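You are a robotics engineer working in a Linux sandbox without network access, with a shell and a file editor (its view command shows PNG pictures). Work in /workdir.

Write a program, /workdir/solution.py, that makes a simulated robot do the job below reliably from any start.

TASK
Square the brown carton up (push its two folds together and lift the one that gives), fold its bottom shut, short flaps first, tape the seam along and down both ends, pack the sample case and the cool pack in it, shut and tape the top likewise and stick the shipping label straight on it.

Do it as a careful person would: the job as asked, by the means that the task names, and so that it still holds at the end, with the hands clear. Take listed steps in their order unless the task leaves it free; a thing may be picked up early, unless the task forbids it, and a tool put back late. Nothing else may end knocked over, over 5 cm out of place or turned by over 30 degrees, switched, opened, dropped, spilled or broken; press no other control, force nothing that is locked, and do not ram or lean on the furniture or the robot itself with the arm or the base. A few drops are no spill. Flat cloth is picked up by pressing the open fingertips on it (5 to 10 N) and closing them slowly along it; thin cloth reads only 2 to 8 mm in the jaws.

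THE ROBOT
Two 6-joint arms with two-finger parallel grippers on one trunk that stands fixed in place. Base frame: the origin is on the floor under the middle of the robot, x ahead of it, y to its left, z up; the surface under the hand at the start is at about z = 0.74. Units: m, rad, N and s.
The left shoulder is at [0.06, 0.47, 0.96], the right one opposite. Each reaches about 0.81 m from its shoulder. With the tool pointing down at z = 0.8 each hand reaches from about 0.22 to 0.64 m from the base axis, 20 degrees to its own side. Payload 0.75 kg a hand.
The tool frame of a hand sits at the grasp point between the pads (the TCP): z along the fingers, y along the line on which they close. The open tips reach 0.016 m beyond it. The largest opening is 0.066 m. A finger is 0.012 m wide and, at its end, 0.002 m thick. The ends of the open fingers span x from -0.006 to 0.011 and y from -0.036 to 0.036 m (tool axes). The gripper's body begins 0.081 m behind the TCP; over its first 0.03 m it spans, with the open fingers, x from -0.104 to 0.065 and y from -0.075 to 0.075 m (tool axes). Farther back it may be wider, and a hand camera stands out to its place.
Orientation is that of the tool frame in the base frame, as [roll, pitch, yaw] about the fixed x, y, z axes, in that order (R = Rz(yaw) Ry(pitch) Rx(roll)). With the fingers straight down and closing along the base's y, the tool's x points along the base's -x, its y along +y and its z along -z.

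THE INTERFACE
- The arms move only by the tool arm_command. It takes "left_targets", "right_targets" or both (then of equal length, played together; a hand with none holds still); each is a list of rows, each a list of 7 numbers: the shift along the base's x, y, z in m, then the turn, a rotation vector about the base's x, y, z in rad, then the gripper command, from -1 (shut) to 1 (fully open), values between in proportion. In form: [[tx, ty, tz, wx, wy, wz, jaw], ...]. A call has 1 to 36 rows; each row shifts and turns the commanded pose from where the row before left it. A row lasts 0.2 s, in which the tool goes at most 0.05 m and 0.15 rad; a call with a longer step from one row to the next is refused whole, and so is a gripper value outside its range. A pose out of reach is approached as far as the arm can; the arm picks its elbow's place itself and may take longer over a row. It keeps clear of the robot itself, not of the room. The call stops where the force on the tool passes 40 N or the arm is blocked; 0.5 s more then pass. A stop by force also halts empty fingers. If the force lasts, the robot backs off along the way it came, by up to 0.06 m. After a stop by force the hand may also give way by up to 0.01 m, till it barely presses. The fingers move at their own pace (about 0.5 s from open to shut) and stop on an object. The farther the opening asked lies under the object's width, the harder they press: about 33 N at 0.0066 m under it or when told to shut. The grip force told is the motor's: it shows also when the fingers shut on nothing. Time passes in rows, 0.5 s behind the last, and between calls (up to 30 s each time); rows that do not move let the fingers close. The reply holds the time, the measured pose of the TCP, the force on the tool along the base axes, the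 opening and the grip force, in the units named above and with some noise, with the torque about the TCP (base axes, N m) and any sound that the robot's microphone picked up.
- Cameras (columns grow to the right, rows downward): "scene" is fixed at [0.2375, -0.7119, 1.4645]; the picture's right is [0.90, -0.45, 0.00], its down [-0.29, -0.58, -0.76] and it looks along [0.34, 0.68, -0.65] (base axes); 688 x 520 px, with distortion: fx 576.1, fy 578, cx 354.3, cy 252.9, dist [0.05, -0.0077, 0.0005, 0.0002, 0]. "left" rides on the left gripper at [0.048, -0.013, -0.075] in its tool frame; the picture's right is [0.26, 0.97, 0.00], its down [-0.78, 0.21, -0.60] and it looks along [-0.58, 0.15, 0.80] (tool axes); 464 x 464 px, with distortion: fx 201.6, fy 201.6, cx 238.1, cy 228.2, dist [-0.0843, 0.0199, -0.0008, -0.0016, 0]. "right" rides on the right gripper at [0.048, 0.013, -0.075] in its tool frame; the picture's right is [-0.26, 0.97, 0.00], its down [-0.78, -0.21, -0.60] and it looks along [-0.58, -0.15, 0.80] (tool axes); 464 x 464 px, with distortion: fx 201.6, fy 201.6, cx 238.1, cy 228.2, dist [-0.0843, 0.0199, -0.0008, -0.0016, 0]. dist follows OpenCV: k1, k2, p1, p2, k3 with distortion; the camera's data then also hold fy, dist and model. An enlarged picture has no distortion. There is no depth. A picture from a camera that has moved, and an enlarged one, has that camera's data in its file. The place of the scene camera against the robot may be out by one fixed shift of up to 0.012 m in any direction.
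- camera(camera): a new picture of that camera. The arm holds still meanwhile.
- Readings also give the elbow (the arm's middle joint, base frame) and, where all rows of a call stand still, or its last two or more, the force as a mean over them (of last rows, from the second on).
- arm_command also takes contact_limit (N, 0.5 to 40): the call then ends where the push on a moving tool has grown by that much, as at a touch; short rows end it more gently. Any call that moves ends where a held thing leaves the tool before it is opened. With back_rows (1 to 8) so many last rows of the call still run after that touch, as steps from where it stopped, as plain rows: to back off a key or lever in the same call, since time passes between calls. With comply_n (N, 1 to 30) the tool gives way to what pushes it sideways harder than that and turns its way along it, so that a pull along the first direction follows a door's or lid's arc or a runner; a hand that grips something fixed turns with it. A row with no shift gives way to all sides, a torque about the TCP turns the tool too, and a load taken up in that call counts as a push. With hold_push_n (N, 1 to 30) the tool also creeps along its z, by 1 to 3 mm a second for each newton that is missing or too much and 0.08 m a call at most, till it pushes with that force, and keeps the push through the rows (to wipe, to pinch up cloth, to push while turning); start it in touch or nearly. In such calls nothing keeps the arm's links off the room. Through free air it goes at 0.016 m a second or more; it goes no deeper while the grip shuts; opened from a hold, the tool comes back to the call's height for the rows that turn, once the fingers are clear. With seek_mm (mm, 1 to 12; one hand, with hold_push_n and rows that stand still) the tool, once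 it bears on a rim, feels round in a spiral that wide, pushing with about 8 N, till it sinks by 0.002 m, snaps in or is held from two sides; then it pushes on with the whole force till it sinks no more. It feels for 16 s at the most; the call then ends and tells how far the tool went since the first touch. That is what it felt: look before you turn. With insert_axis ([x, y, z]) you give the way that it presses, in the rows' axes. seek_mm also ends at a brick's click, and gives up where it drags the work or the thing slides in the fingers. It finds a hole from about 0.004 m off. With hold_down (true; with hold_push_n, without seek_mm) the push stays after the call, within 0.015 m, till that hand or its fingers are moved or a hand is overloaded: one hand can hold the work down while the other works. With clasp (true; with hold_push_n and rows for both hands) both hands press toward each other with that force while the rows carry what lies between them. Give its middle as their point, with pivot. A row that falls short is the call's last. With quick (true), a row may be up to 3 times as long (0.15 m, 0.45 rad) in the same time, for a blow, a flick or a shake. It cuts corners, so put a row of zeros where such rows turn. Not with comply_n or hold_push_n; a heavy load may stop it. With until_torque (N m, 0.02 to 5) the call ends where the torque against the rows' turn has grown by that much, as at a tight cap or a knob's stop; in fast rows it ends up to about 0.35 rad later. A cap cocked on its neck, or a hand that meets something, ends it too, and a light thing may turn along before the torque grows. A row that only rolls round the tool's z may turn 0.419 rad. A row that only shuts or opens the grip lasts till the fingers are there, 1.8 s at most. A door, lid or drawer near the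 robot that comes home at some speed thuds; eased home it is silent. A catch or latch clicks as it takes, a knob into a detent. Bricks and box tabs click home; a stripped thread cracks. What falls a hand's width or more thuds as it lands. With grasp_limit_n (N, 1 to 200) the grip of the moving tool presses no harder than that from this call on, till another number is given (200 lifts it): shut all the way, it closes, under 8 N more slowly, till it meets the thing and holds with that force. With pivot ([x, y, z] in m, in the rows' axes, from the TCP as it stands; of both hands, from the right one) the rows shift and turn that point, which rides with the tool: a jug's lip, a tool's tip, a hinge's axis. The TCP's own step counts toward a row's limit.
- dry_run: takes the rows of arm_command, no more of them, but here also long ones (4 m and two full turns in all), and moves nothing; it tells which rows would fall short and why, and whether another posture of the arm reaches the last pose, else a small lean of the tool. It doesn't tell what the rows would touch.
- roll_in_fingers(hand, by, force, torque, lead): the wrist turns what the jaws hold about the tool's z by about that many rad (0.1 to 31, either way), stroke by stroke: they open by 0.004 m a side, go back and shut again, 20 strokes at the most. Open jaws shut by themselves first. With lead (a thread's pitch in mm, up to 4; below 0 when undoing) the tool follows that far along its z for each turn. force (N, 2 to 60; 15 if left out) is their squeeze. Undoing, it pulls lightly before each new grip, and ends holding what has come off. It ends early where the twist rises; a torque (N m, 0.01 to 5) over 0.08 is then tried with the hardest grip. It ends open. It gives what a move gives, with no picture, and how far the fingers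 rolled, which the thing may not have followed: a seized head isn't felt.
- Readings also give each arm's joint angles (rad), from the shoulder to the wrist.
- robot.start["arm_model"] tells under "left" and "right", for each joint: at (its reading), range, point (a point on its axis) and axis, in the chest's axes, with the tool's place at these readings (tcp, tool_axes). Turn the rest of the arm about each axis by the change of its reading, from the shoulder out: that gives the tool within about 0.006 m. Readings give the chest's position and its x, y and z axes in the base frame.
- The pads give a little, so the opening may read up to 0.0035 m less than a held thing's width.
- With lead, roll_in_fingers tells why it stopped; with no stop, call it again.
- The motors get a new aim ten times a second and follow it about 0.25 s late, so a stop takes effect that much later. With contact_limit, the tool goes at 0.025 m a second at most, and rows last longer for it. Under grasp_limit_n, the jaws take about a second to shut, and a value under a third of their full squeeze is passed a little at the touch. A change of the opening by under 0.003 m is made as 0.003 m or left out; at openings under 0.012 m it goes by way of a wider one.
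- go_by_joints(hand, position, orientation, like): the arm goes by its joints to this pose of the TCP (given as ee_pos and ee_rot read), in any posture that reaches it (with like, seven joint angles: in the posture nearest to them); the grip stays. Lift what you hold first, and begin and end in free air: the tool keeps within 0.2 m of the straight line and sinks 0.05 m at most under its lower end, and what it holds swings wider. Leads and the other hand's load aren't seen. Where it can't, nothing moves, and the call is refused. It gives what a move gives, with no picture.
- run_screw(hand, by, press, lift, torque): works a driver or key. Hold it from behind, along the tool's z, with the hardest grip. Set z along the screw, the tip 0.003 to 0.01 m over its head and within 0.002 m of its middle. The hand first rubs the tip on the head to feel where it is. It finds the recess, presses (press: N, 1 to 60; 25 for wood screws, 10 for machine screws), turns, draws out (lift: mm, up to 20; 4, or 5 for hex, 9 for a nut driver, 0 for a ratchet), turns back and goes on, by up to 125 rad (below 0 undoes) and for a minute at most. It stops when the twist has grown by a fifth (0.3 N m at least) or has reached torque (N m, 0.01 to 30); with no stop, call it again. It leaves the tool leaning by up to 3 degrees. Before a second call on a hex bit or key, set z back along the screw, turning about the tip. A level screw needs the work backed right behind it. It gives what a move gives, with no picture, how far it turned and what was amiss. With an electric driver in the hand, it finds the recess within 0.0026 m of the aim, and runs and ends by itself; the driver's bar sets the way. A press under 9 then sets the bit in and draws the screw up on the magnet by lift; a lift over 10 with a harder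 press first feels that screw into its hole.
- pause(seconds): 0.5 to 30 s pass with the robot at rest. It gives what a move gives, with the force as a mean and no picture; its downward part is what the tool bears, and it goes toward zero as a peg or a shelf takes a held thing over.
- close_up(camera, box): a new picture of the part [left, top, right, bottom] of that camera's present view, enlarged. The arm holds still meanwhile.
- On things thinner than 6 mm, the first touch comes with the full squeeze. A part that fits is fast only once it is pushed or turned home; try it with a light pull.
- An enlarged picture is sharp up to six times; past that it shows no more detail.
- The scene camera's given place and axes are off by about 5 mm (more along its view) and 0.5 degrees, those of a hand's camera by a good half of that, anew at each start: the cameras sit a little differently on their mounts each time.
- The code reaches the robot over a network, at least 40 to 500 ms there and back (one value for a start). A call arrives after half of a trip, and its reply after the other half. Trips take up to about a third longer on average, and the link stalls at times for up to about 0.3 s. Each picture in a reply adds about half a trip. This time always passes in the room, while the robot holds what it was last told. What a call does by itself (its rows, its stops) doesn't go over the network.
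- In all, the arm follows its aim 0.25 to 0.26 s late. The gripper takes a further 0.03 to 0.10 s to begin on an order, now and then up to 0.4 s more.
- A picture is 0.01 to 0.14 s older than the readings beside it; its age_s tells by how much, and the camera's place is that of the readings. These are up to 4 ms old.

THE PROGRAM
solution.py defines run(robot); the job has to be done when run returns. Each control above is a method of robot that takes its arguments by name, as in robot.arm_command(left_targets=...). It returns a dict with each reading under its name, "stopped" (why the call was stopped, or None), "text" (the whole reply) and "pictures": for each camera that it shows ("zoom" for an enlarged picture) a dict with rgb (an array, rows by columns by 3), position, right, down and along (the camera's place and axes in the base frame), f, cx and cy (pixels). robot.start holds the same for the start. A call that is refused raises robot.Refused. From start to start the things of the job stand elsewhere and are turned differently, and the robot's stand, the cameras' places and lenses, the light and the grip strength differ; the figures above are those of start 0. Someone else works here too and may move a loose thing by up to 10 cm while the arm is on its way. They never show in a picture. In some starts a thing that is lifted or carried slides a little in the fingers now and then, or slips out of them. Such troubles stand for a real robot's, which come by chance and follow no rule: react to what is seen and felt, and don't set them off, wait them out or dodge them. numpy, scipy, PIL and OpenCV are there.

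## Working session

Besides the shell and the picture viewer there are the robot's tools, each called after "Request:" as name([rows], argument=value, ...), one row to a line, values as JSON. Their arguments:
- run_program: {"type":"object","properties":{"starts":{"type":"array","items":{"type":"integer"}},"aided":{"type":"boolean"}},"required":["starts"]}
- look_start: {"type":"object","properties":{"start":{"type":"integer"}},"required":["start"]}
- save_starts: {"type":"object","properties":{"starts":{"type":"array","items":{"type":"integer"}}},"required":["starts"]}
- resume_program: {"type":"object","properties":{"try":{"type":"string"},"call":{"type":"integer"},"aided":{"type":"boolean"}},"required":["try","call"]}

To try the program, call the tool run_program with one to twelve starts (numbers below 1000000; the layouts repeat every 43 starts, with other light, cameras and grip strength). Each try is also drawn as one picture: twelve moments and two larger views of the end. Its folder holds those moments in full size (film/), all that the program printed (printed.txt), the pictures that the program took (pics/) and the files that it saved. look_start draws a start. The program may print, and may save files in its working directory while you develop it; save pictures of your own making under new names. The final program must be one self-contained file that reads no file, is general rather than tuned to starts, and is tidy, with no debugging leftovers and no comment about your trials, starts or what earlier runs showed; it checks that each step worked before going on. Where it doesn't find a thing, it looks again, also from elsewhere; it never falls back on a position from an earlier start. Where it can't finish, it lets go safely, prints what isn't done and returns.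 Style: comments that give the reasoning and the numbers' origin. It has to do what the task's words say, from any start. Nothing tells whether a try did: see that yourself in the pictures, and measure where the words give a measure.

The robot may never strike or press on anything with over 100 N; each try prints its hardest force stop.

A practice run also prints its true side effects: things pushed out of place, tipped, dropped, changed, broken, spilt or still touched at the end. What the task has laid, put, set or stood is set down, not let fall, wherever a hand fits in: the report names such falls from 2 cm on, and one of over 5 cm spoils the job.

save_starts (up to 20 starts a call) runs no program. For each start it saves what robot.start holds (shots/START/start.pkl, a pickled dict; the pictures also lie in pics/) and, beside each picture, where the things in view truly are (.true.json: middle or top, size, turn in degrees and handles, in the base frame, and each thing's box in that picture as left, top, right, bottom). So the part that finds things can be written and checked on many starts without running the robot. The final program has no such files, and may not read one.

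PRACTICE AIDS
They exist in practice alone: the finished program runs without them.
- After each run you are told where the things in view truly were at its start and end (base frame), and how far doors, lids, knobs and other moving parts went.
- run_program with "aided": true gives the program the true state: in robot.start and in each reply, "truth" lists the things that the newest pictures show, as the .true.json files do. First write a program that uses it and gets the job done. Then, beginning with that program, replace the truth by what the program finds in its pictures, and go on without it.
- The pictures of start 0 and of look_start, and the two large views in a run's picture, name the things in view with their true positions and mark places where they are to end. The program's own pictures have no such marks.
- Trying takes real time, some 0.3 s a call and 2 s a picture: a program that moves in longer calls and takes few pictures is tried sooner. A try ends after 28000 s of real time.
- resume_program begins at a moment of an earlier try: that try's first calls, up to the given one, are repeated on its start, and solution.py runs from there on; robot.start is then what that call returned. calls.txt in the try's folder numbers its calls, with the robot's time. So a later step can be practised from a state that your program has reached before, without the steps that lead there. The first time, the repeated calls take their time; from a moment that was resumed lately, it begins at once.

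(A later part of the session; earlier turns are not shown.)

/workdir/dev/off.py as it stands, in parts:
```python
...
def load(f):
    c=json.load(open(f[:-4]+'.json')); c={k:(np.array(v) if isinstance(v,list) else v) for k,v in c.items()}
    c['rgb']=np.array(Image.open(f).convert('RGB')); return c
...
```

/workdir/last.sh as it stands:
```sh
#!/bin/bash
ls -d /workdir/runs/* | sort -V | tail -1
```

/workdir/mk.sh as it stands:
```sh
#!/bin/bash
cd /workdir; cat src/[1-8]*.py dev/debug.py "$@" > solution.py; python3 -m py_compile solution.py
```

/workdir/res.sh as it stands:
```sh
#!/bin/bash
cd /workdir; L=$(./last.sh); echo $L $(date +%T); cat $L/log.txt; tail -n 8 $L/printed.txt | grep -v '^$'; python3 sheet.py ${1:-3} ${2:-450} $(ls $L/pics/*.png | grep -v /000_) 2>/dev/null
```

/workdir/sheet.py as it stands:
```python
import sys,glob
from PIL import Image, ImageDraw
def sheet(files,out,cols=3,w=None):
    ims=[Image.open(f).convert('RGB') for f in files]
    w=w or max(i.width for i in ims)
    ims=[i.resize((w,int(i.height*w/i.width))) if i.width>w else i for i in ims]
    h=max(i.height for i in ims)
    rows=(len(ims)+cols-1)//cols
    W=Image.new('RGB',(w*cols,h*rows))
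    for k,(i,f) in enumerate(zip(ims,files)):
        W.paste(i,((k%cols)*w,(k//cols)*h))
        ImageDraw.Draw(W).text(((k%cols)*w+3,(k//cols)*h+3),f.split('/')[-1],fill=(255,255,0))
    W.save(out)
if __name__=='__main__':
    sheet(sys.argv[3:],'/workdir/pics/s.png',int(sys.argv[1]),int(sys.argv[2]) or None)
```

Request:
run_program(starts=[24,100,201,302,403,504,605,706], aided=true)

```text
start 24: the program ran to its end; ended at 2 s after 1 calls; force stops 0; side effects: none; picture: runs/053_start24/film.png
truly, at the start (base frame, m): brown carton middle [0.367, -0.028, 0.742], turned -90.0 degrees; sample case middle [0.414, 0.22, 0.771], turned -90.0 degrees; brown carton inside top [0.322, -0.028, 0.816], turned -90.0 degrees; cool pack middle [0.31, 0.22, 0.761], turned -90.0 degrees; shipping label middle [0.536, 0.19, 0.815], turned -90.0 degrees; brown carton left wall middle [0.367, 0.005, 0.748], turned to 2.0 degrees (shut 90.0, open 0.0); brown carton left bottom flap middle [0.283, 0.005, 0.748], turned to 0.0 degrees (shut 90.0, open 0.0); brown carton front bottom flap middle [0.279, -0.028, 0.742], turned to 0.0 degrees (shut 90.0, open 0.0); brown carton back wall middle [0.367, -0.173, 0.751], turned to 178.0 degrees (shut 90.0, open 0.0); brown carton left top flap middle [0.451, 0.005, 0.748], turned to 0.0 degrees (shut 90.0, open 0.0); brown carton back bottom flap middle [0.279, -0.173, 0.751], turned to 0.0 degrees (shut 90.0, open 0.0); brown carton front top flap middle [0.455, -0.028, 0.742], turned to 0.0 degrees (shut 90.0, open 0.0); brown carton back top flap middle [0.455, -0.173, 0.751], turned to 0.0 degrees (shut 90.0, open 0.0); cold goods tray middle [0.362, 0.22, 0.748], turned -90.0 degrees; label feeder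 middle [0.562, 0.19, 0.777], turned -90.0 degrees; red tape gun middle [0.407, -0.4, 0.769], turned 0.0 degrees
truly, at the end (base frame, m): brown carton middle [0.367, -0.028, 0.742], turned -90.0 degrees; sample case middle [0.414, 0.22, 0.771], turned -90.0 degrees; brown carton inside top [0.322, -0.028, 0.816], turned -90.0 degrees; cool pack middle [0.31, 0.22, 0.761], turned -90.0 degrees; shipping label middle [0.536, 0.19, 0.815], turned -90.0 degrees; brown carton left wall middle [0.367, 0.005, 0.748], turned to 2.0 degrees (shut 90.0, open 0.0); brown carton left bottom flap middle [0.283, 0.005, 0.748], turned to 0.0 degrees (shut 90.0, open 0.0); brown carton front bottom flap middle [0.279, -0.028, 0.742], turned to 0.0 degrees (shut 90.0, open 0.0); brown carton back wall middle [0.367, -0.173, 0.751], turned to 178.0 degrees (shut 90.0, open 0.0); brown carton left top flap middle [0.451, 0.005, 0.748], turned to 0.0 degrees (shut 90.0, open 0.0); brown carton back bottom flap middle [0.279, -0.173, 0.751], turned to 0.0 degrees (shut 90.0, open 0.0); brown carton front top flap middle [0.455, -0.028, 0.742], turned to 0.0 degrees (shut 90.0, open 0.0); brown carton back top flap middle [0.455, -0.173, 0.751], turned to 0.0 degrees (shut 90.0, open 0.0); cold goods tray middle [0.362, 0.22, 0.748], turned -90.0 degrees; label feeder middle [0.562, 0.19, 0.777], turned -90.0 degrees; red tape gun middle [0.407, -0.4, 0.769], turned 0.0 degrees
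truly, parts that move: brown carton left wall turns from 90 (shut) to 0 (open) degrees: 2 at the start, 2 to 2 on the way, 2 at the end; brown carton left bottom flap turns from 90 (shut) to 0 (open) degrees: 0 at the start, 0 to 0 on the way, 0 at the end; brown carton front bottom flap turns from 90 (shut) to 0 (open) degrees: 0 at the start, 0 to 0 on the way, 0 at the end; brown carton back wall turns from 90 (shut) to 0 (open) degrees: 178 at the start, 178 to 178 on the way, 178 at the end; brown carton left top flap turns from 90 (shut) to 0 (open) degrees: 0 at the start, 0 to 0 on the way, 0 at the end; brown carton back bottom flap turns from 90 (shut) to 0 (open) degrees: 0 at the start, 0 to 0 on the way, 0 at the end; brown carton front top flap turns from 90 (shut) to 0 (open) degrees: 0 at the start, 0 to 0 on the way, 0 at the end; brown carton back top flap turns from 90 (shut) to 0 (open) degrees: 0 at the start, 0 to 0 on the way, 0 at the end

start 100: the program ran to its end; ended at 2 s after 1 calls; force stops 0; side effects: none; picture: runs/053_start100/film.png
truly, at the start (base frame, m): brown carton middle [0.384, -0.048, 0.742], turned -53.0 degrees; sample case middle [0.418, 0.208, 0.771], turned -90.0 degrees; brown carton inside top [0.348, -0.074, 0.816], turned -53.0 degrees; cool pack middle [0.314, 0.208, 0.761], turned -90.0 degrees; shipping label middle [0.541, 0.204, 0.815], turned -73.0 degrees; brown carton left bottom flap middle [0.297, -0.071, 0.748], turned to 0.0 degrees (shut 90.0, open 0.0); brown carton front bottom flap middle [0.313, -0.1, 0.742], turned to 0.0 degrees (shut 90.0, open 0.0); brown carton left wall middle [0.364, -0.022, 0.748], turned to 2.0 degrees (shut 90.0, open 0.0); cold goods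 tray middle [0.366, 0.208, 0.748], turned -90.0 degrees; brown carton left top flap middle [0.431, 0.028, 0.748], turned to 0.0 degrees (shut 90.0, open 0.0); brown carton front top flap middle [0.454, 0.004, 0.742], turned to 0.0 degrees (shut 90.0, open 0.0); brown carton back bottom flap middle [0.4, -0.216, 0.751], turned to 0.0 degrees (shut 90.0, open 0.0); label feeder middle [0.566, 0.212, 0.777], turned -73.0 degrees; brown carton back wall middle [0.47, -0.164, 0.751], turned to 178.0 degrees (shut 90.0, open 0.0); brown carton back top flap middle [0.54, -0.112, 0.751], turned to 0.0 degrees (shut 90.0, open 0.0); red tape gun middle [0.377, -0.392, 0.769], turned 0.0 degrees
truly, at the end (base frame, m): brown carton middle [0.384, -0.048, 0.742], turned -53.0 degrees; sample case middle [0.418, 0.208, 0.771], turned -90.0 degrees; brown carton inside top [0.348, -0.074, 0.816], turned -53.0 degrees; cool pack middle [0.314, 0.208, 0.761], turned -90.0 degrees; shipping label middle [0.541, 0.204, 0.815], turned -73.0 degrees; brown carton left bottom flap middle [0.297, -0.071, 0.748], turned to 0.0 degrees (shut 90.0, open 0.0); brown carton front bottom flap middle [0.313, -0.1, 0.742], turned to 0.0 degrees (shut 90.0, open 0.0); brown carton left wall middle [0.364, -0.022, 0.748], turned to 2.0 degrees (shut 90.0, open 0.0); cold goods tray middle [0.366, 0.208, 0.748], turned -90.0 degrees; brown carton left top flap middle [0.431, 0.028, 0.748], turned to 0.0 degrees (shut 90.0, open 0.0); brown carton front top flap middle [0.454, 0.004, 0.742], turned to 0.0 degrees (shut 90.0, open 0.0); brown carton back bottom flap middle [0.4, -0.216, 0.751], turned to 0.0 degrees (shut 90.0, open 0.0); label feeder middle [0.566, 0.212, 0.777], turned -73.0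 degrees; brown carton back wall middle [0.47, -0.164, 0.751], turned to 178.0 degrees (shut 90.0, open 0.0); brown carton back top flap middle [0.54, -0.112, 0.751], turned to 0.0 degrees (shut 90.0, open 0.0); red tape gun middle [0.377, -0.392, 0.769], turned 0.0 degrees
truly, parts that move: brown carton left bottom flap turns from 90 (shut) to 0 (open) degrees: 0 at the start, 0 to 0 on the way, 0 at the end; brown carton front bottom flap turns from 90 (shut) to 0 (open) degrees: 0 at the start, 0 to 0 on the way, 0 at the end; brown carton left wall turns from 90 (shut) to 0 (open) degrees: 2 at the start, 2 to 2 on the way, 2 at the end; brown carton left top flap turns from 90 (shut) to 0 (open) degrees: 0 at the start, 0 to 0 on the way, 0 at the end; brown carton front top flap turns from 90 (shut) to 0 (open) degrees: 0 at the start, 0 to 0 on the way, 0 at the end; brown carton back bottom flap turns from 90 (shut) to 0 (open) degrees: 0 at the start, 0 to 0 on the way, 0 at the end; brown carton back wall turns from 90 (shut) to 0 (open) degrees: 178 at the start, 178 to 178 on the way, 178 at the end; brown carton back top flap turns from 90 (shut) to 0 (open) degrees: 0 at the start, 0 to 0 on the way, 0 at the end

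start 201: the program ran to its end; ended at 2 s after 1 calls; force stops 0; side effects: none; picture: runs/053_start201/film.png
truly, at the start (base frame, m): brown carton middle [0.406, -0.194, 0.742], turned -101.0 degrees; sample case middle [0.472, 0.071, 0.771], turned -85.0 degrees; brown carton inside top [0.362, -0.186, 0.816], turned -101.0 degrees; cool pack middle [0.368, 0.062, 0.761], turned -85.0 degrees; shipping label middle [0.606, 0.064, 0.815], turned -69.0 degrees; brown carton back wall middle [0.38, -0.337, 0.751], turned to 178.0 degrees (shut 90.0, open 0.0); brown carton back top flap middle [0.466, -0.353, 0.751], turned to 0.0 degrees (shut 90.0, open 0.0); brown carton back bottom flap middle [0.294, -0.321, 0.751], turned to 0.0 degrees (shut 90.0, open 0.0); brown carton front top flap middle [0.492, -0.21, 0.742], turned to 0.0 degrees (shut 90.0, open 0.0); brown carton left wall middle [0.412, -0.162, 0.748], turned to 2.0 degrees (shut 90.0, open 0.0); brown carton left top flap middle [0.494, -0.177, 0.748], turned to 0.0 degrees (shut 90.0, open 0.0); brown carton front bottom flap middle [0.32, -0.178, 0.742], turned to 0.0 degrees (shut 90.0, open 0.0); brown carton left bottom flap middle [0.33, -0.147, 0.748], turned to 0.0 degrees (shut 90.0, open 0.0); red tape gun middle [0.445, -0.557, 0.769], turned 10.0 degrees; cold goods tray middle [0.42, 0.066, 0.748], turned -85.0 degrees; carton leaflet middle [0.793, -0.345, 0.873], turned -81.0 degrees
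truly, at the end (base frame, m): brown carton middle [0.406, -0.194, 0.742], turned -101.0 degrees; sample case middle [0.472, 0.071, 0.771], turned -85.0 degrees; brown carton inside top [0.362, -0.186, 0.816], turned -101.0 degrees; cool pack middle [0.368, 0.062, 0.761], turned -85.0 degrees; shipping label middle [0.606, 0.064, 0.815], turned -69.0 degrees; brown carton back wall middle [0.38, -0.337, 0.751], turned to 178.0 degrees (shut 90.0, open 0.0); brown carton back top flap middle [0.466, -0.353, 0.751], turned to 0.0 degrees (shut 90.0, open 0.0); brown carton back bottom flap middle [0.294, -0.321, 0.751], turned to 0.0 degrees (shut 90.0, open 0.0); brown carton front top flap middle [0.492, -0.21, 0.742], turned to 0.0 degrees (shut 90.0, open 0.0); brown carton left wall middle [0.412, -0.162, 0.748], turned to 2.0 degrees (shut 90.0, open 0.0); brown carton left top flap middle [0.494, -0.177, 0.748], turned to 0.0 degrees (shut 90.0, open 0.0); brown carton front bottom flap middle [0.32, -0.178, 0.742], turned to 0.0 degrees (shut 90.0, open 0.0); brown carton left bottom flap middle [0.33, -0.147, 0.748], turned to 0.0 degrees (shut 90.0, open 0.0); red tape gun middle [0.445, -0.557, 0.769], turned 10.0 degrees; cold goods tray middle [0.42, 0.066, 0.748], turned -85.0 degrees; carton leaflet middle [0.793, -0.345, 0.873], turned -81.0 degrees
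truly, parts that move: brown carton back wall turns from 90 (shut) to 0 (open) degrees: 178 at the start, 178 to 178 on the way, 178 at the end; brown carton back top flap turns from 90 (shut) to 0 (open) degrees: 0 at the start, 0 to 0 on the way, 0 at the end; brown carton back bottom flap turns from 90 (shut) to 0 (open) degrees: 0 at the start, 0 to 0 on the way, 0 at the end; brown carton front top flap turns from 90 (shut) to 0 (open) degrees: 0 at the start, 0 to 0 on the way, 0 at the end; brown carton left wall turns from 90 (shut) to 0 (open) degrees: 2 at the start, 2 to 2 on the way, 2 at the end; brown carton left top flap turns from 90 (shut) to 0 (open) degrees: 0 at the start, 0 to 0 on the way, 0 at the end; brown carton front bottom flap turns from 90 (shut) to 0 (open) degrees: 0 at the start, 0 to 0 on the way, 0 at the end; brown carton left bottom flap turns from 90 (shut) to 0 (open) degrees: 0 at the start, 0 to 0 on the way, 0 at the end

start 302: the program ran to its end; ended at 2 s after 1 calls; force stops 0; side effects: none; picture: runs/053_start302/film.png
truly, at the start (base frame, m): brown carton middle [0.386, -0.147, 0.742], turned -78.0 degrees; sample case middle [0.446, 0.139, 0.771], turned -103.0 degrees; brown carton inside top [0.342, -0.156, 0.816], turned -78.0 degrees; cool pack middle [0.344, 0.163, 0.761], turned -103.0 degrees; shipping label middle [0.586, 0.09, 0.815], turned -79.0 degrees; cold goods tray middle [0.395, 0.151, 0.748], turned -103.0 degrees; brown carton back wall middle [0.416, -0.288, 0.751], turned to 178.0 degrees (shut 90.0, open 0.0); brown carton back bottom flap middle [0.331, -0.307, 0.751], turned to 0.0 degrees (shut 90.0, open 0.0); brown carton front bottom flap middle [0.3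, -0.165, 0.742], turned to 0.0 degrees (shut 90.0, open 0.0); brown carton left wall middle [0.379, -0.115, 0.748], turned to 2.0 degrees (shut 90.0, open 0.0); brown carton left bottom flap middle [0.297, -0.132, 0.748], turned to 0.0 degrees (shut 90.0, open 0.0); brown carton left top flap middle [0.46, -0.097, 0.748], turned to 0.0 degrees (shut 90.0, open 0.0); brown carton back top flap middle [0.502, -0.27, 0.751], turned to 0.0 degrees (shut 90.0, open 0.0); brown carton front top flap middle [0.471, -0.128, 0.742], turned to 0.0 degrees (shut 90.0, open 0.0); label feeder middle [0.612, 0.095, 0.777], turned -79.0 degrees; red tape gun middle [0.47, -0.502, 0.769], turned 4.0 degrees
truly, at the end (base frame, m): brown carton middle [0.386, -0.147, 0.742], turned -78.0 degrees; sample case middle [0.446, 0.139, 0.771], turned -103.0 degrees; brown carton inside top [0.342, -0.156, 0.816], turned -78.0 degrees; cool pack middle [0.344, 0.163, 0.761], turned -103.0 degrees; shipping label middle [0.586, 0.09, 0.815], turned -79.0 degrees; cold goods tray middle [0.395, 0.151, 0.748], turned -103.0 degrees; brown carton back wall middle [0.416, -0.288, 0.751], turned to 178.0 degrees (shut 90.0, open 0.0); brown carton back bottom flap middle [0.331, -0.307, 0.751], turned to 0.0 degrees (shut 90.0, open 0.0); brown carton left wall middle [0.379, -0.115, 0.748], turned to 2.0 degrees (shut 90.0, open 0.0); brown carton front bottom flap middle [0.3, -0.165, 0.742], turned to 0.0 degrees (shut 90.0, open 0.0); brown carton left bottom flap middle [0.297, -0.132, 0.748], turned to 0.0 degrees (shut 90.0, open 0.0); brown carton left top flap middle [0.46, -0.097, 0.748], turned to 0.0 degrees (shut 90.0, open 0.0); brown carton back top flap middle [0.502, -0.27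, 0.751], turned to 0.0 degrees (shut 90.0, open 0.0); brown carton front top flap middle [0.471, -0.128, 0.742], turned to 0.0 degrees (shut 90.0, open 0.0); label feeder middle [0.612, 0.095, 0.777], turned -79.0 degrees; red tape gun middle [0.47, -0.502, 0.769], turned 4.0 degrees
truly, parts that move: brown carton back wall turns from 90 (shut) to 0 (open) degrees: 178 at the start, 178 to 178 on the way, 178 at the end; brown carton back bottom flap turns from 90 (shut) to 0 (open) degrees: 0 at the start, 0 to 0 on the way, 0 at the end; brown carton front bottom flap turns from 90 (shut) to 0 (open) degrees: 0 at the start, 0 to 0 on the way, 0 at the end; brown carton left wall turns from 90 (shut) to 0 (open) degrees: 2 at the start, 2 to 2 on the way, 2 at the end; brown carton left bottom flap turns from 90 (shut) to 0 (open) degrees: 0 at the start, 0 to 0 on the way, 0 at the end; brown carton left top flap turns from 90 (shut) to 0 (open) degrees: 0 at the start, 0 to 0 on the way, 0 at the end; brown carton back top flap turns from 90 (shut) to 0 (open) degrees: 0 at the start, 0 to 0 on the way, 0 at the end; brown carton front top flap turns from 90 (shut) to 0 (open) degrees: 0 at the start, 0 to 0 on the way, 0 at the end

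start 403: the program ran to its end; ended at 2 s after 1 calls; force stops 0; side effects: none; picture: runs/053_start403/film.png
truly, at the start (base frame, m): brown carton middle [0.394, -0.148, 0.742], turned -77.0 degrees; sample case middle [0.387, 0.194, 0.771], turned 13.0 degrees; brown carton inside top [0.35, -0.158, 0.816], turned -77.0 degrees; cool pack middle [0.41, 0.093, 0.761], turned 13.0 degrees; shipping label middle [0.586, 0.138, 0.815], turned -119.0 degrees; brown carton back wall middle [0.426, -0.29, 0.751], turned to 178.0 degrees (shut 90.0, open 0.0); brown carton back top flap middle [0.511, -0.27, 0.751], turned to 0.0 degrees (shut 90.0, open 0.0); brown carton back bottom flap middle [0.34, -0.309, 0.751], turned to 0.0 degrees (shut 90.0, open 0.0); brown carton left wall middle [0.387, -0.117, 0.748], turned to 2.0 degrees (shut 90.0, open 0.0); brown carton front top flap middle [0.479, -0.129, 0.742], turned to 0.0 degrees (shut 90.0, open 0.0); cold goods tray middle [0.398, 0.143, 0.748], turned 13.0 degrees; brown carton front bottom flap middle [0.308, -0.168, 0.742], turned to 0.0 degrees (shut 90.0, open 0.0); brown carton left top flap middle [0.468, -0.098, 0.748], turned to 0.0 degrees (shut 90.0, open 0.0); brown carton left bottom flap middle [0.305, -0.135, 0.748], turned to 0.0 degrees (shut 90.0, open 0.0); red tape gun middle [0.465, -0.5, 0.769], turned 1.0 degrees; label feeder middle [0.609, 0.125, 0.777], turned -119.0 degrees
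truly, at the end (base frame, m): brown carton middle [0.394, -0.148, 0.742], turned -77.0 degrees; sample case middle [0.387, 0.194, 0.771], turned 13.0 degrees; brown carton inside top [0.35, -0.158, 0.816], turned -77.0 degrees; cool pack middle [0.41, 0.093, 0.761], turned 13.0 degrees; shipping label middle [0.586, 0.138, 0.815], turned -119.0 degrees; brown carton back wall middle [0.426, -0.29, 0.751], turned to 178.0 degrees (shut 90.0, open 0.0); brown carton back top flap middle [0.511, -0.27, 0.751], turned to 0.0 degrees (shut 90.0, open 0.0); brown carton back bottom flap middle [0.34, -0.309, 0.751], turned to 0.0 degrees (shut 90.0, open 0.0); brown carton left wall middle [0.387, -0.117, 0.748], turned to 2.0 degrees (shut 90.0, open 0.0); brown carton front top flap middle [0.479, -0.129, 0.742], turned to 0.0 degrees (shut 90.0, open 0.0); cold goods tray middle [0.398, 0.143, 0.748], turned 13.0 degrees; brown carton left top flap middle [0.468, -0.098, 0.748], turned to 0.0 degrees (shut 90.0, open 0.0); brown carton front bottom flap middle [0.308, -0.168, 0.742], turned to 0.0 degrees (shut 90.0, open 0.0); brown carton left bottom flap middle [0.305, -0.135, 0.748], turned to 0.0 degrees (shut 90.0, open 0.0); red tape gun middle [0.465, -0.5, 0.769], turned 1.0 degrees; label feeder middle [0.609, 0.125, 0.777], turned -119.0 degrees
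truly, parts that move: brown carton back wall turns from 90 (shut) to 0 (open) degrees: 178 at the start, 178 to 178 on the way, 178 at the end; brown carton back top flap turns from 90 (shut) to 0 (open) degrees: 0 at the start, 0 to 0 on the way, 0 at the end; brown carton back bottom flap turns from 90 (shut) to 0 (open) degrees: 0 at the start, 0 to 0 on the way, 0 at the end; brown carton left wall turns from 90 (shut) to 0 (open) degrees: 2 at the start, 2 to 2 on the way, 2 at the end; brown carton front top flap turns from 90 (shut) to 0 (open) degrees: 0 at the start, 0 to 0 on the way, 0 at the end; brown carton front bottom flap turns from 90 (shut) to 0 (open) degrees: 0 at the start, 0 to 0 on the way, 0 at the end; brown carton left top flap turns from 90 (shut) to 0 (open) degrees: 0 at the start, 0 to 0 on the way, 0 at the end; brown carton left bottom flap turns from 90 (shut) to 0 (open) degrees: 0 at the start, 0 to 0 on the way, 0 at the end

start 504: the program ran to its end; ended at 2 s after 1 calls; force stops 0; side effects: none; picture: runs/053_start504/film.png
truly, at the start (base frame, m): sample case middle [0.532, 0.171, 0.771], turned -80.0 degrees; brown carton inside top [0.364, -0.109, 0.816], turned -86.0 degrees; cool pack middle [0.429, 0.152, 0.761], turned -80.0 degrees; shipping label middle [0.676, 0.161, 0.815], turned -85.0 degrees; brown carton left bottom flap middle [0.323, -0.079, 0.748], turned to 0.0 degrees (shut 90.0, open 0.0); brown carton front bottom flap middle [0.321, -0.112, 0.742], turned to 0.0 degrees (shut 90.0, open 0.0); brown carton left wall middle [0.406, -0.073, 0.748], turned to 2.0 degrees (shut 90.0, open 0.0); cold goods tray middle [0.481, 0.162, 0.748], turned -80.0 degrees; brown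 carton back bottom flap middle [0.331, -0.256, 0.751], turned to 0.0 degrees (shut 90.0, open 0.0); brown carton left top flap middle [0.49, -0.067, 0.748], turned to 0.0 degrees (shut 90.0, open 0.0); brown carton back wall middle [0.419, -0.25, 0.751], turned to 178.0 degrees (shut 90.0, open 0.0); brown carton front top flap middle [0.496, -0.099, 0.742], turned to 0.0 degrees (shut 90.0, open 0.0); brown carton back top flap middle [0.506, -0.244, 0.751], turned to 0.0 degrees (shut 90.0, open 0.0)
truly, at the end (base frame, m): sample case middle [0.532, 0.171, 0.771], turned -80.0 degrees; brown carton inside top [0.364, -0.109, 0.816], turned -86.0 degrees; cool pack middle [0.429, 0.152, 0.761], turned -80.0 degrees; shipping label middle [0.676, 0.161, 0.815], turned -85.0 degrees; brown carton left bottom flap middle [0.323, -0.079, 0.748], turned to 0.0 degrees (shut 90.0, open 0.0); brown carton front bottom flap middle [0.321, -0.112, 0.742], turned to 0.0 degrees (shut 90.0, open 0.0); brown carton left wall middle [0.406, -0.073, 0.748], turned to 2.0 degrees (shut 90.0, open 0.0); cold goods tray middle [0.481, 0.162, 0.748], turned -80.0 degrees; brown carton back bottom flap middle [0.331, -0.256, 0.751], turned to 0.0 degrees (shut 90.0, open 0.0); brown carton left top flap middle [0.49, -0.067, 0.748], turned to 0.0 degrees (shut 90.0, open 0.0); brown carton back wall middle [0.419, -0.25, 0.751], turned to 178.0 degrees (shut 90.0, open 0.0); brown carton front top flap middle [0.496, -0.099, 0.742], turned to 0.0 degrees (shut 90.0, open 0.0); brown carton back top flap middle [0.506, -0.244, 0.751], turned to 0.0 degrees (shut 90.0, open 0.0)
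truly, parts that move: brown carton left bottom flap turns from 90 (shut) to 0 (open) degrees: 0 at the start, 0 to 0 on the way, 0 at the end; brown carton front bottom flap turns from 90 (shut) to 0 (open) degrees: 0 at the start, 0 to 0 on the way, 0 at the end; brown carton left wall turns from 90 (shut) to 0 (open) degrees: 2 at the start, 2 to 2 on the way, 2 at the end; brown carton back bottom flap turns from 90 (shut) to 0 (open) degrees: 0 at the start, 0 to 0 on the way, 0 at the end; brown carton left top flap turns from 90 (shut) to 0 (open) degrees: 0 at the start, 0 to 0 on the way, 0 at the end; brown carton back wall turns from 90 (shut) to 0 (open) degrees: 178 at the start, 178 to 178 on the way, 178 at the end; brown carton front top flap turns from 90 (shut) to 0 (open) degrees: 0 at the start, 0 to 0 on the way, 0 at the end; brown carton back top flap turns from 90 (shut) to 0 (open) degrees: 0 at the start, 0 to 0 on the way, 0 at the end

start 605: the program ran to its end; ended at 2 s after 1 calls; force stops 0; side effects: none; picture: runs/053_start605/film.png
truly, at the start (base frame, m): brown carton middle [0.416, -0.114, 0.742], turned -87.0 degrees; sample case middle [0.388, 0.117, 0.771], turned 177.0 degrees; brown carton inside top [0.371, -0.117, 0.816], turned -87.0 degrees; cool pack middle [0.394, 0.221, 0.761], turned 177.0 degrees; shipping label middle [0.615, 0.072, 0.815], turned -77.0 degrees; cold goods tray middle [0.391, 0.169, 0.748], turned 177.0 degrees; brown carton left bottom flap middle [0.33, -0.087, 0.748], turned to 0.0 degrees (shut 90.0, open 0.0); brown carton front bottom flap middle [0.328, -0.12, 0.742], turned to 0.0 degrees (shut 90.0, open 0.0); brown carton back bottom flap middle [0.337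, -0.264, 0.751], turned to 0.0 degrees (shut 90.0, open 0.0); brown carton left wall middle [0.414, -0.082, 0.748], turned to 2.0 degrees (shut 90.0, open 0.0); brown carton back wall middle [0.424, -0.259, 0.751], turned to 178.0 degrees (shut 90.0, open 0.0); brown carton left top flap middle [0.497, -0.077, 0.748], turned to 0.0 degrees (shut 90.0, open 0.0); brown carton front top flap middle [0.503, -0.109, 0.742], turned to 0.0 degrees (shut 90.0, open 0.0); brown carton back top flap middle [0.512, -0.254, 0.751], turned to 0.0 degrees (shut 90.0, open 0.0); label feeder middle [0.64, 0.078, 0.777], turned -77.0 degrees
truly, at the end (base frame, m): brown carton middle [0.416, -0.114, 0.742], turned -87.0 degrees; sample case middle [0.388, 0.117, 0.771], turned 177.0 degrees; brown carton inside top [0.371, -0.117, 0.816], turned -87.0 degrees; cool pack middle [0.394, 0.221, 0.761], turned 177.0 degrees; shipping label middle [0.615, 0.072, 0.815], turned -77.0 degrees; cold goods tray middle [0.391, 0.169, 0.748], turned 177.0 degrees; brown carton left bottom flap middle [0.33, -0.087, 0.748], turned to 0.0 degrees (shut 90.0, open 0.0); brown carton front bottom flap middle [0.328, -0.12, 0.742], turned to 0.0 degrees (shut 90.0, open 0.0); brown carton back bottom flap middle [0.337, -0.264, 0.751], turned to 0.0 degrees (shut 90.0, open 0.0); brown carton left wall middle [0.414, -0.082, 0.748], turned to 2.0 degrees (shut 90.0, open 0.0); brown carton back wall middle [0.424, -0.259, 0.751], turned to 178.0 degrees (shut 90.0, open 0.0); brown carton left top flap middle [0.497, -0.077, 0.748], turned to 0.0 degrees (shut 90.0, open 0.0); brown carton front top flap middle [0.503, -0.109, 0.742], turned to 0.0 degrees (shut 90.0, open 0.0); brown carton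 back top flap middle [0.512, -0.254, 0.751], turned to 0.0 degrees (shut 90.0, open 0.0); label feeder middle [0.64, 0.078, 0.777], turned -77.0 degrees
truly, parts that move: brown carton left bottom flap turns from 90 (shut) to 0 (open) degrees: 0 at the start, 0 to 0 on the way, 0 at the end; brown carton front bottom flap turns from 90 (shut) to 0 (open) degrees: 0 at the start, 0 to 0 on the way, 0 at the end; brown carton back bottom flap turns from 90 (shut) to 0 (open) degrees: 0 at the start, 0 to 0 on the way, 0 at the end; brown carton left wall turns from 90 (shut) to 0 (open) degrees: 2 at the start, 2 to 2 on the way, 2 at the end; brown carton back wall turns from 90 (shut) to 0 (open) degrees: 178 at the start, 178 to 178 on the way, 178 at the end; brown carton left top flap turns from 90 (shut) to 0 (open) degrees: 0 at the start, 0 to 0 on the way, 0 at the end; brown carton front top flap turns from 90 (shut) to 0 (open) degrees: 0 at the start, 0 to 0 on the way, 0 at the end; brown carton back top flap turns from 90 (shut) to 0 (open) degrees: 0 at the start, 0 to 0 on the way, 0 at the end

start 706: the program ran to its end; ended at 2 s after 1 calls; force stops 0; side effects: none; picture: runs/053_start706/film.png
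truly, at the start (base frame, m): brown carton middle [0.407, -0.139, 0.742], turned -70.0 degrees; sample case middle [0.487, 0.165, 0.771], turned -81.0 degrees; brown carton inside top [0.365, -0.154, 0.816], turned -70.0 degrees; cool pack middle [0.384, 0.149, 0.761], turned -81.0 degrees; shipping label middle [0.644, 0.074, 0.815], turned -78.0 degrees; brown carton back bottom flap middle [0.375, -0.305, 0.751], turned to 0.0 degrees (shut 90.0, open 0.0); brown carton front bottom flap middle [0.325, -0.169, 0.742], turned to 0.0 degrees (shut 90.0, open 0.0); brown carton left bottom flap middle [0.317, -0.137, 0.748], turned to 0.0 degrees (shut 90.0, open 0.0); brown carton back wall middle [0.457, -0.275, 0.751], turned to 178.0 degrees (shut 90.0, open 0.0); brown carton left wall middle [0.396, -0.108, 0.748], turned to 2.0 degrees (shut 90.0, open 0.0); brown carton back top flap middle [0.539, -0.244, 0.751], turned to 0.0 degrees (shut 90.0, open 0.0); brown carton front top flap middle [0.489, -0.108, 0.742], turned to 0.0 degrees (shut 90.0, open 0.0); brown carton left top flap middle [0.474, -0.079, 0.748], turned to 0.0 degrees (shut 90.0, open 0.0); cold goods tray middle [0.435, 0.157, 0.748], turned -81.0 degrees; red tape gun middle [0.5, -0.484, 0.769], turned 22.0 degrees
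truly, at the end (base frame, m): brown carton middle [0.407, -0.139, 0.742], turned -70.0 degrees; sample case middle [0.487, 0.165, 0.771], turned -81.0 degrees; brown carton inside top [0.365, -0.154, 0.816], turned -70.0 degrees; cool pack middle [0.384, 0.149, 0.761], turned -81.0 degrees; shipping label middle [0.644, 0.074, 0.815], turned -78.0 degrees; brown carton back bottom flap middle [0.375, -0.305, 0.751], turned to 0.0 degrees (shut 90.0, open 0.0); brown carton front bottom flap middle [0.325, -0.169, 0.742], turned to 0.0 degrees (shut 90.0, open 0.0); brown carton left bottom flap middle [0.317, -0.137, 0.748], turned to 0.0 degrees (shut 90.0, open 0.0); brown carton back wall middle [0.457, -0.275, 0.751], turned to 178.0 degrees (shut 90.0, open 0.0); brown carton left wall middle [0.396, -0.108, 0.748], turned to 2.0 degrees (shut 90.0, open 0.0); brown carton back top flap middle [0.539, -0.244, 0.751], turned to 0.0 degrees (shut 90.0, open 0.0); brown carton front top flap middle [0.489, -0.108, 0.742], turned to 0.0 degrees (shut 90.0, open 0.0); brown carton left top flap middle [0.474, -0.079, 0.748], turned to 0.0 degrees (shut 90.0, open 0.0); cold goods tray middle [0.435, 0.157, 0.748], turned -81.0 degrees; red tape gun middle [0.5, -0.484, 0.769], turned 22.0 degrees
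truly, parts that move: brown carton back bottom flap turns from 90 (shut) to 0 (open) degrees: 0 at the start, 0 to 0 on the way, 0 at the end; brown carton front bottom flap turns from 90 (shut) to 0 (open) degrees: 0 at the start, 0 to 0 on the way, 0 at the end; brown carton left bottom flap turns from 90 (shut) to 0 (open) degrees: 0 at the start, 0 to 0 on the way, 0 at the end; brown carton back wall turns from 90 (shut) to 0 (open) degrees: 178 at the start, 178 to 178 on the way, 178 at the end; brown carton left wall turns from 90 (shut) to 0 (open) degrees: 2 at the start, 2 to 2 on the way, 2 at the end; brown carton back top flap turns from 90 (shut) to 0 (open) degrees: 0 at the start, 0 to 0 on the way, 0 at the end; brown carton front top flap turns from 90 (shut) to 0 (open) degrees: 0 at the start, 0 to 0 on the way, 0 at the end; brown carton left top flap turns from 90 (shut) to 0 (open) degrees: 0 at the start, 0 to 0 on the way, 0 at the end
```

```bash
cd /workdir; for d in $(ls -d runs/* | tail -8); do echo $d $(cat $d/log.txt); done
```

```text
runs/053_start100 25.9 23.0
runs/053_start201 20.1 20.3
runs/053_start24 25.7 25.9
runs/053_start302 14.6 14.7
runs/053_start403 24.4 24.5
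runs/053_start504 25.8 25.5
runs/053_start605 18.3 17.8
runs/053_start706 25.9 25.7
```

```bash
cd /workdir
cat dev/e19.py; grep -l "Tq" runs/04[0-6]*/log.txt; tail -30 runs/044_start24/log.txt 2>/dev/null| cut -c1-170; tail -14 runs/046_start24/log.txt | cut -c1-150; python3 - <<'E'
import pickle
h=pickle.load(open('runs/046_start24/hist.pkl','rb'))
print([r.get('right_gripper_force') for n,k,r in h][-18:])
E
```

```text
def main(b):
    global GRASP
    g=b.T['red tape gun']; G=placed(*g['centre'],rad(g['yaw']))
    K=placed(.55,-.36,TABLE,0)
    for al,dz,du in ((0,-.008,-.042),(30,-.006,-.042)):
        a=rad(al); GRASP=Pose(V(du,-.017,dz),frame(V(np.sin(a),0,-np.cos(a)),x=-X)); arm=b.arm['right']
        P=(G@GRASP).but(jaw=jaw_for(.05))
        go2(b,dict(right=[P.but(shift=.15*Z),P])); b.settle(dict(right=[P.but(shift=.05*Z),P])); b.show('at gun',['right'])
        b.move(dict(right=[P.but(jaw=-1)]*3),grasp_limit_n=200); b.show('grip',['right']); print(b.reply['right_gripper_force'])
        arm.load=(3,GRASP.inv()@V(.03,0,0)); arm.point=GRASP.inv()@V(.0375,.0085,0)
        b.move(dict(right=[P.but(shift=.03*Z,jaw=-1),P.but(shift=.25*Z,jaw=-1)]),step=.02)
        b.pic('right')
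        # press the roll (no glue on its outside) on the table: lever .08 .. use the handle end instead for the other sense
        arm.point=GRASP.inv()@ROLLER
        path=[gun_at(K,0,z,60) for z in (.1,.012)]
        if al==0: path=[gun_at(K,0,z,60) for z in (.1,.012)]
        go2(b,dict(right=path)); b.settle(dict(right=gun_at(K,0,.025,60)))
        def rep(tag):
            g=b.fresh.get('red tape gun'); R=b.read('right').R@GRASP.R.T; s=''
            if g: d=V(*g['handles'][0])-V(*g['centre']); d0=R@V(-.094,-.017,0); s='slip %.1f'%deg(np.arctan2(d[2],-d[0])-np.arctan2(d0[2],-d0[0]))
            print(al,tag,'Tq',b.reply['right_wrist_torque'],'F',b.force('right'),'w%.1f'%(1e3*b.width('right')),b.reply['right_gripper_force'],s,b.heard('rip'))
        rep('free')
        for z in (.012,0,-.006,-.012,-.018,-.024,-.03,-.04,-.05):
            b.move(dict(right=gun_at(K,0,z,60)),step=.005); rep(z)
        b.move(dict(right=gun_at(K,0,.03,60)),step=.01); rep('free')
        b.pic()
        if al: break
        b.move(dict(right=gun_at(K,0,.15,60)))
        P=P.but(jaw=-1); go2(b,dict(right=[P.but(shift=.2*Z),P])); b.settle(dict(right=P.but(shift=.02*Z))); b.move(dict(right=P),step=.005)
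        arm.load=(0,ZERO); P=P.but(jaw=jaw_for(.05)); b.move(dict(right=[P,P,P,P.but(shift=.15*Z)]))
        g=b.T['red tape gun']; G=placed(*g['centre'],rad(g['yaw'])); print(g)
runs/040_start24/log.txt
runs/041_start24/log.txt
runs/043_start24/log.txt
runs/044_start24/log.txt
runs/045_start24/log.txt
runs/046_start24/log.txt
right margin 0.49 [-0.23  0.45  2.08  1.38  1.7  -0.44] [-0.23  0.71  2.03  1.36  1.66 -0.66]
0 free Tq [-0.04, 0.31, -0.02] F [ 3.5 -1.1 -9.3] w21.8 32.6 slip 0.7 False
0 0.012 Tq [0.19, 0.3, -0.03] F [-4.3  1.  -2.1] w21.8 33.2 slip 0.5 False
0 0 Tq [0.08, -0.1, -0.01] F [-3.1  0.8  2.1] w21.8 33.2 slip 0.5 False
0 -0.006 Tq [0.04, -0.35, 0.05] F [-3.6 -0.2  3.5] w21.9 33.1 slip -0.2 False
0 -0.012 Tq [0.16, -0.56, 0.11] F [-3.4  0.3  5.5] w21.9 33.4 slip -0.7 False
0 -0.018 Tq [0.17, -0.74, 0.02] F [-3.6  1.   6.1] w21.9 33.0 slip -1.7 False
0 -0.024 Tq [0.17, -0.86, 0.04] F [-3.   0.7  6.8] w22.1 33.1 slip -2.6 False
0 -0.03 Tq [-0.03, -1.0, 0.02] F [-3.8  1.8  7.5] w22.4 32.5 slip -3.8 False
0 -0.04 Tq [-0.12, -1.12, -0.06] F [-4.3 -0.1  7.6] w23.0 33.2 slip -6.2 False
0 -0.05 Tq [-0.02, -1.16, -0.09] F [-2.7  0.7  7.8] w23.8 33.0 slip -9.9 False
0 free Tq [-0.14, 0.27, 0.0] F [  4.   -0.8 -10. ] w21.8 33.2 slip 0.0 False
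right margin 0.37 [ 0.17 -0.1   2.03  0.    1.22  0.17] [0.17 0.35 2.26 0.   0.52 0.17]
{'name': 'red tape gun', 'centre': [0.41, -0.4, 0.769], 'size': [0.307, 0.125, 0.058], 'yaw': 0.0, 'tilt': 0, 'foot_top_z': [0.74, 0.798], 'handles': [[0.316, -0.418, 0.7
right margin 0.16 [ 0.25 -0.28  2.49 -0.29  0.44  0.48] [ 0.25  0.31  2.61  0.42 -0.31 -0.19]
[30 t45] at gun |r p[369 -417 762] e[1 0 -1] F[2 1 1] w50
[31 t46] grip |r p[369 -418 762] e[1 -1 -1] F[1 1 0] w22
33.3
right margin 0.69 [-0.21  0.1   2.41  1.62  1.22 -0.45] [-0.21  0.42  2.41  1.73  1.26 -0.8 ]
30 free Tq [-0.02, 0.27, -0.07] F [-3.5  0.4 -1.7] w21.8 33.3 slip -0.2 False
30 0.012 Tq [-0.11, 0.33, 0.02] F [-2.7  0.9 -0.5] w21.8 32.9 slip -0.5 False
30 0 Tq [-0.13, 0.05, 0.02] F [-2.8  0.3  1. ] w21.8 33.5 slip -0.2 False
30 -0.006 Tq [-0.2, -0.3, 0.05] F [-3.7  1.1  3.2] w21.8 33.1 slip -0.3 False
30 -0.012 Tq [-0.21, -0.54, 0.04] F [-3.4 -0.1  4.4] w21.8 32.6 slip -0.4 False
30 -0.018 Tq [-0.09, -0.8, -0.04] F [-3.4  0.6  5.8] w22.1 32.7 slip -1.5 False
30 -0.024 Tq [0.02, -0.88, -0.02] F [-2.7  0.8  7. ] w22.4 33.0 slip -3.6 False
30 -0.03 Tq [0.05, -0.97, 0.0] F [-3.5  0.6  7.3] w23.0 33.7 slip -5.8 False
30 -0.04 Tq [0.07, -1.05, -0.02] F [-2.6  0.5  8. ] w23.8 33.3 slip -8.4 False
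30 -0.05 Tq [0.11, -1.22, 0.18] F [-3.5  0.2  8.4] w24.8 33.1 slip -11.3 False
30 free Tq [0.14, 0.17, -0.01] F [ 2.6 -0.2 -9.7] w21.8 32.8 slip -0.5 False
[85 t268] gun ready |r p[572 -146 1124] e[0 0 0] F[-8 -4 -5] w22
     Tq[-0.06, 0.04, 0.12] dR[0. 0. 0.] roller[143. -28.  21.] lam0 []    C[0.38, -0.192, 0.864] y-9 t90 bb:90 bt:5 bw:89 fb:90 lb:90 rb:90 
[87 t271] near |r p[571 -144 1045] e[-1 0 0] F[7 1 -6] w22
     Tq[0.11, 0.06, -0.04] dR[-0.3  0.1  0.1] roller[129. -27. -55.] lam-4 []    C[0.38, -0.192, 0.864] y-9 t90 bb:90 bt:4 bw:89 fb:90 lb:90 rb:90 
[88 t272] at |r p[560 -144 1046] e[0 -2 0] F[10 2 -7] w22
     Tq[-0.05, -0.09, 0.08] dR[-0.7 -0.7 -0.2] roller[122. -28. -54.] lam-3 []    C[0.38, -0.192, 0.864] y-9 t90 bb:90 bt:4 bw:89 fb:90 lb:90 rb:90 
[89 t273] press 3.0 |r p[560 -144 1047] e[-1 -2 -1] F[7 1 -6] w22
     Tq[-0.18, -0.43, -0.15] dR[-0.4 -0.7 -0.2] roller[121. -27. -53.] lam-3 []    C[0.38, -0.192, 0.864] y-9 t90 bb:90 bt:4 bw:89 fb:90 lb:90 rb:90 
[90 t274] press 5.0 |r p[559 -143 1047] e[-1 -1 -1] F[10 1 -7] w22
     Tq[-0.12, -0.7, 0.05] dR[-0.4 -0.2 -0.2] roller[122. -26. -54.] lam-2 []    C[0.38, -0.192, 0.864] y-9 t90 bb:90 bt:4 bw:89 fb:90 lb:90 rb:90 
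[91 t275] press 7.0 |r p[556 -138 1048] e[-5 4 -1] F[8 0 -6] w22
     Tq[-0.15, -0.8, -0.16] dR[-0.3  0.5  0.4] roller[123. -23. -54.] lam-1 []    C[0.38, -0.192, 0.864] y-9 t90 bb:90 bt:4 bw:89 fb:90 lb:90 rb:90 
[93 t278] up |r p[556 -138 1082] e[-4 5 -3] F[5 0 -8] w22 heard: rip
     Tq[0.06, -0.54, 0.03] dR[-0.3  1.   0.8] roller[122. -22. -20.] lam-2 []    C[0.38, -0.192, 0.864] y-9 t90 bb:90 bt:4 bw:89 fb:90 lb:90 rb:90 
[0.1, 0.0, 33.6, 32.9, 32.9, 33.3, 32.5, 33.0, 33.2, 32.9, 32.8, 32.9, 32.7, 32.8, 33.0, None, 33.0, None]
```

```bash
cd /workdir; sed -i 's/for al,dz,du in ((0,-.008,-.042),(30,-.006,-.042)):/for al,dz,du in ((0,-.008,-.04),(55,-.004,-.04)):/; s/(.012,0,-.006,-.012,-.018,-.024,-.03,-.04,-.05)/(.012,0,-.01,-.02,-.03,-.04,-.05,-.06)/; s/; print(g)//' dev/e19.py; sed -i "s/^    g=b.T\['red tape gun'\]; G=placed(\*g\['centre'\],rad(g\['yaw'\]))$/&/" dev/e19.py; ./mk.sh dev/s0.py dev/s1.py dev/e19.py
```

```text
(no output)
```

Request:
run_program(starts=[302], aided=true)

```text
start 302: the program ran to its end; ended at 74 s after 43 calls; force stops 2, the hardest at 50 N; side effects: tape gun is still touched; picture: runs/054_start302/film.png
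truly, at the start (base frame, m): brown carton middle [0.386, -0.147, 0.742], turned -78.0 degrees; sample case middle [0.446, 0.139, 0.771], turned -103.0 degrees; brown carton inside top [0.342, -0.156, 0.816], turned -78.0 degrees; cool pack middle [0.344, 0.163, 0.761], turned -103.0 degrees; shipping label middle [0.586, 0.09, 0.815], turned -79.0 degrees; cold goods tray middle [0.395, 0.151, 0.748], turned -103.0 degrees; brown carton back wall middle [0.416, -0.288, 0.751], turned to 178.0 degrees (shut 90.0, open 0.0); brown carton back bottom flap middle [0.331, -0.307, 0.751], turned to 0.0 degrees (shut 90.0, open 0.0); brown carton front bottom flap middle [0.3, -0.165, 0.742], turned to 0.0 degrees (shut 90.0, open 0.0); brown carton left wall middle [0.379, -0.115, 0.748], turned to 2.0 degrees (shut 90.0, open 0.0); brown carton left bottom flap middle [0.297, -0.132, 0.748], turned to 0.0 degrees (shut 90.0, open 0.0); brown carton left top flap middle [0.46, -0.097, 0.748], turned to 0.0 degrees (shut 90.0, open 0.0); brown carton back top flap middle [0.502, -0.27, 0.751], turned to 0.0 degrees (shut 90.0, open 0.0); brown carton front top flap middle [0.471, -0.128, 0.742], turned to 0.0 degrees (shut 90.0, open 0.0); label feeder middle [0.612, 0.095, 0.777], turned -79.0 degrees; red tape gun middle [0.47, -0.502, 0.769], turned 4.0 degrees
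truly, at the end (base frame, m): brown carton middle [0.388, -0.141, 0.742], turned -82.0 degrees; sample case middle [0.446, 0.139, 0.771], turned -103.0 degrees; brown carton inside top [0.344, -0.147, 0.816], turned -82.0 degrees; cool pack middle [0.344, 0.163, 0.761], turned -103.0 degrees; shipping label middle [0.586, 0.09, 0.815], turned -79.0 degrees; red tape gun middle [0.46, -0.361, 0.888], turned -17.0 degrees; brown carton back wall middle [0.407, -0.285, 0.751], turned to 178.0 degrees (shut 90.0, open 0.0); brown carton back bottom flap middle [0.32, -0.296, 0.751], turned to 0.0 degrees (shut 90.0, open 0.0); brown carton back top flap middle [0.494, -0.274, 0.75], turned to 0.5 degrees (shut 90.0, open 0.0); brown carton front bottom flap middle [0.301, -0.153, 0.742], turned to 0.0 degrees (shut 90.0, open 0.0); cold goods tray middle [0.395, 0.151, 0.748], turned -103.0 degrees; brown carton front top flap middle [0.475, -0.13, 0.742], turned to 0.0 degrees (shut 90.0, open 0.0); brown carton left wall middle [0.384, -0.109, 0.748], turned to 2.0 degrees (shut 90.0, open 0.0); brown carton left bottom flap middle [0.301, -0.12, 0.748], turned to 0.0 degrees (shut 90.0, open 0.0); brown carton left top flap middle [0.467, -0.098, 0.748], turned to 0.0 degrees (shut 90.0, open 0.0); label feeder middle [0.612, 0.095, 0.777], turned -79.0 degrees
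truly, parts that move: brown carton back wall turns from 90 (shut) to 0 (open) degrees: 178 at the start, 178 to 178 on the way, 178 at the end; brown carton back bottom flap turns from 90 (shut) to 0 (open) degrees: 0 at the start, 0 to 0 on the way, 0 at the end; brown carton front bottom flap turns from 90 (shut) to 0 (open) degrees: 0 at the start, 0 to 0 on the way, 0 at the end; brown carton left wall turns from 90 (shut) to 0 (open) degrees: 2 at the start, 2 to 2 on the way, 2 at the end; brown carton left bottom flap turns from 90 (shut) to 0 (open) degrees: 0 at the start, 0 to 0 on the way, 0 at the end; brown carton left top flap turns from 90 (shut) to 0 (open) degrees: 0 at the start, 0 to 0 on the way, 0 at the end; brown carton back top flap turns from 90 (shut) to 0 (open) degrees: 0 at the start, 0 to 0.5 on the way, 0.5 at the end; brown carton front top flap turns from 90 (shut) to 0 (open) degrees: 0 at the start, 0 to 0 on the way, 0 at the end
```

```bash
cd /workdir; ./res.sh 4 400
```

```text
/workdir/runs/054_start302 08:53:06
right margin 0.51 [-0.14  0.16  1.88  0.    1.1  -0.21] [-0.14  0.48  2.    0.    0.66 -0.21]
[3 t6] at gun |r p[432 -521 760] e[1 1 -1] F[-5 1 2] w50
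[4 t7] grip |r p[432 -521 760] e[1 1 -1] F[-4 0 3] w22
20.9
right margin 0.49 [-0.23  0.45  2.07  1.38  1.7  -0.44] [-0.23  0.71  2.02  1.36  1.66 -0.65]
0 free Tq [0.01, 0.31, 0.02] F [-3.1  1.2 -1.8] w22.0 21.2 slip -3.3 False
0 0.012 Tq [0.04, 0.18, 0.01] F [-2.1  0.9 -0.4] w22.0 21.2 slip -3.4 False
0 0 Tq [0.08, 0.08, -0.03] F [-3.4  0.5  1.1] w22.0 21.4 slip -3.2 False
0 -0.01 Tq [0.17, -0.3, 0.01] F [-3.3  1.   3.7] w22.0 20.9 slip -4.5 False
0 -0.02 Tq [0.43, -0.43, -0.03] F [-4.5  0.1  4.4] w22.0 20.9 slip -7.9 False
0 -0.03 Tq [0.49, -0.51, 0.04] F [-3.3 -0.5  4.2] w22.8 21.0 slip -11.2 False
0 -0.04 Tq [0.63, -0.64, 0.06] F [-4.7  0.1  4.9] w23.2 21.3 slip -13.8 False
0 -0.05 Tq [-0.78, -0.36, -0.27] F [-5.6  0.8 17.2] w23.9 21.3 slip -16.1 False
0 -0.06 Tq [-2.57, 0.23, -0.64] F [-10.3  -0.8  36.2] w23.9 21.0 slip -17.1 False
0 free Tq [-0.29, 0.29, -0.03] F [ 3.7 -0.2 -8.6] w22.0 20.9 slip -6.9 False
right margin 0.51 [-0.14  0.1   1.78  0.    1.26 -0.21] [-0.14  0.48  2.    0.    0.66 -0.21]
right margin 0.23 [-0.28 -0.09  2.56 -0.83 -0.38  0.6 ] [-0.28  0.57  2.55 -0.34 -0.94  0.01]
  STOP 26 stopped in row 6 (right hand): the force on the tool passed its limit at 40 N (the readings are from after the stop); the commanded pose is now the measured one
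[26 t47] at gun |r p[436 -524 782] e[0 0 0] F[3 -1 0] w50
  STOP 27 stopped in row 3 (right hand): the force on the tool passed its limit at 50 N (the readings are from after the stop); the commanded pose is now the measured one
[27 t48] grip |r p[436 -524 782] e[0 0 0] F[1 0 6] w22
21.1
right margin 0.43 [-0.   -0.17  2.58 -1.15 -0.68  2.62] [-0.    0.21  2.64 -0.8  -0.93  2.12]
55 free Tq [-0.03, 0.24, 0.04] F [-0.4 -0.5 -9. ] w22.0 20.9 slip 1.3 False
55 0.012 Tq [-0.15, 0.3, 0.01] F [-1.7  0.4 -1.1] w22.0 20.9 slip 1.4 False
55 0 Tq [-0.06, -0.03, 0.0] F [-4.3  0.3  1.4] w21.7 20.7 slip -0.6 False
55 -0.01 Tq [-0.07, -0.38, 0.06] F [-1.9  0.2  3.8] w21.7 20.3 slip -2.5 False
55 -0.02 Tq [-0.08, -0.51, 0.02] F [-3.5 -0.3  3.9] w22.4 21.1 slip -5.1 False
55 -0.03 Tq [-0.1, -0.72, 0.06] F [-2.7  0.3  5.4] w23.2 21.5 slip -7.6 False
55 -0.04 Tq [0.06, -1.17, 0.05] F [-3.5 -0.1  8.1] w23.9 20.7 slip -9.5 False
55 -0.05 Tq [-0.07, -0.98, 0.15] F [-1.8  0.6  6.5] w26.2 20.9 slip -14.5 False
55 -0.06 Tq [-0.16, -0.91, 0.17] F [-2.6  0.2  5.7] w27.7 21.0 slip -18.1 False
55 free Tq [0.11, 0.22, -0.01] F [ 1.9 -1.2 -9. ] w21.7 21.1 slip -1.0 False
```

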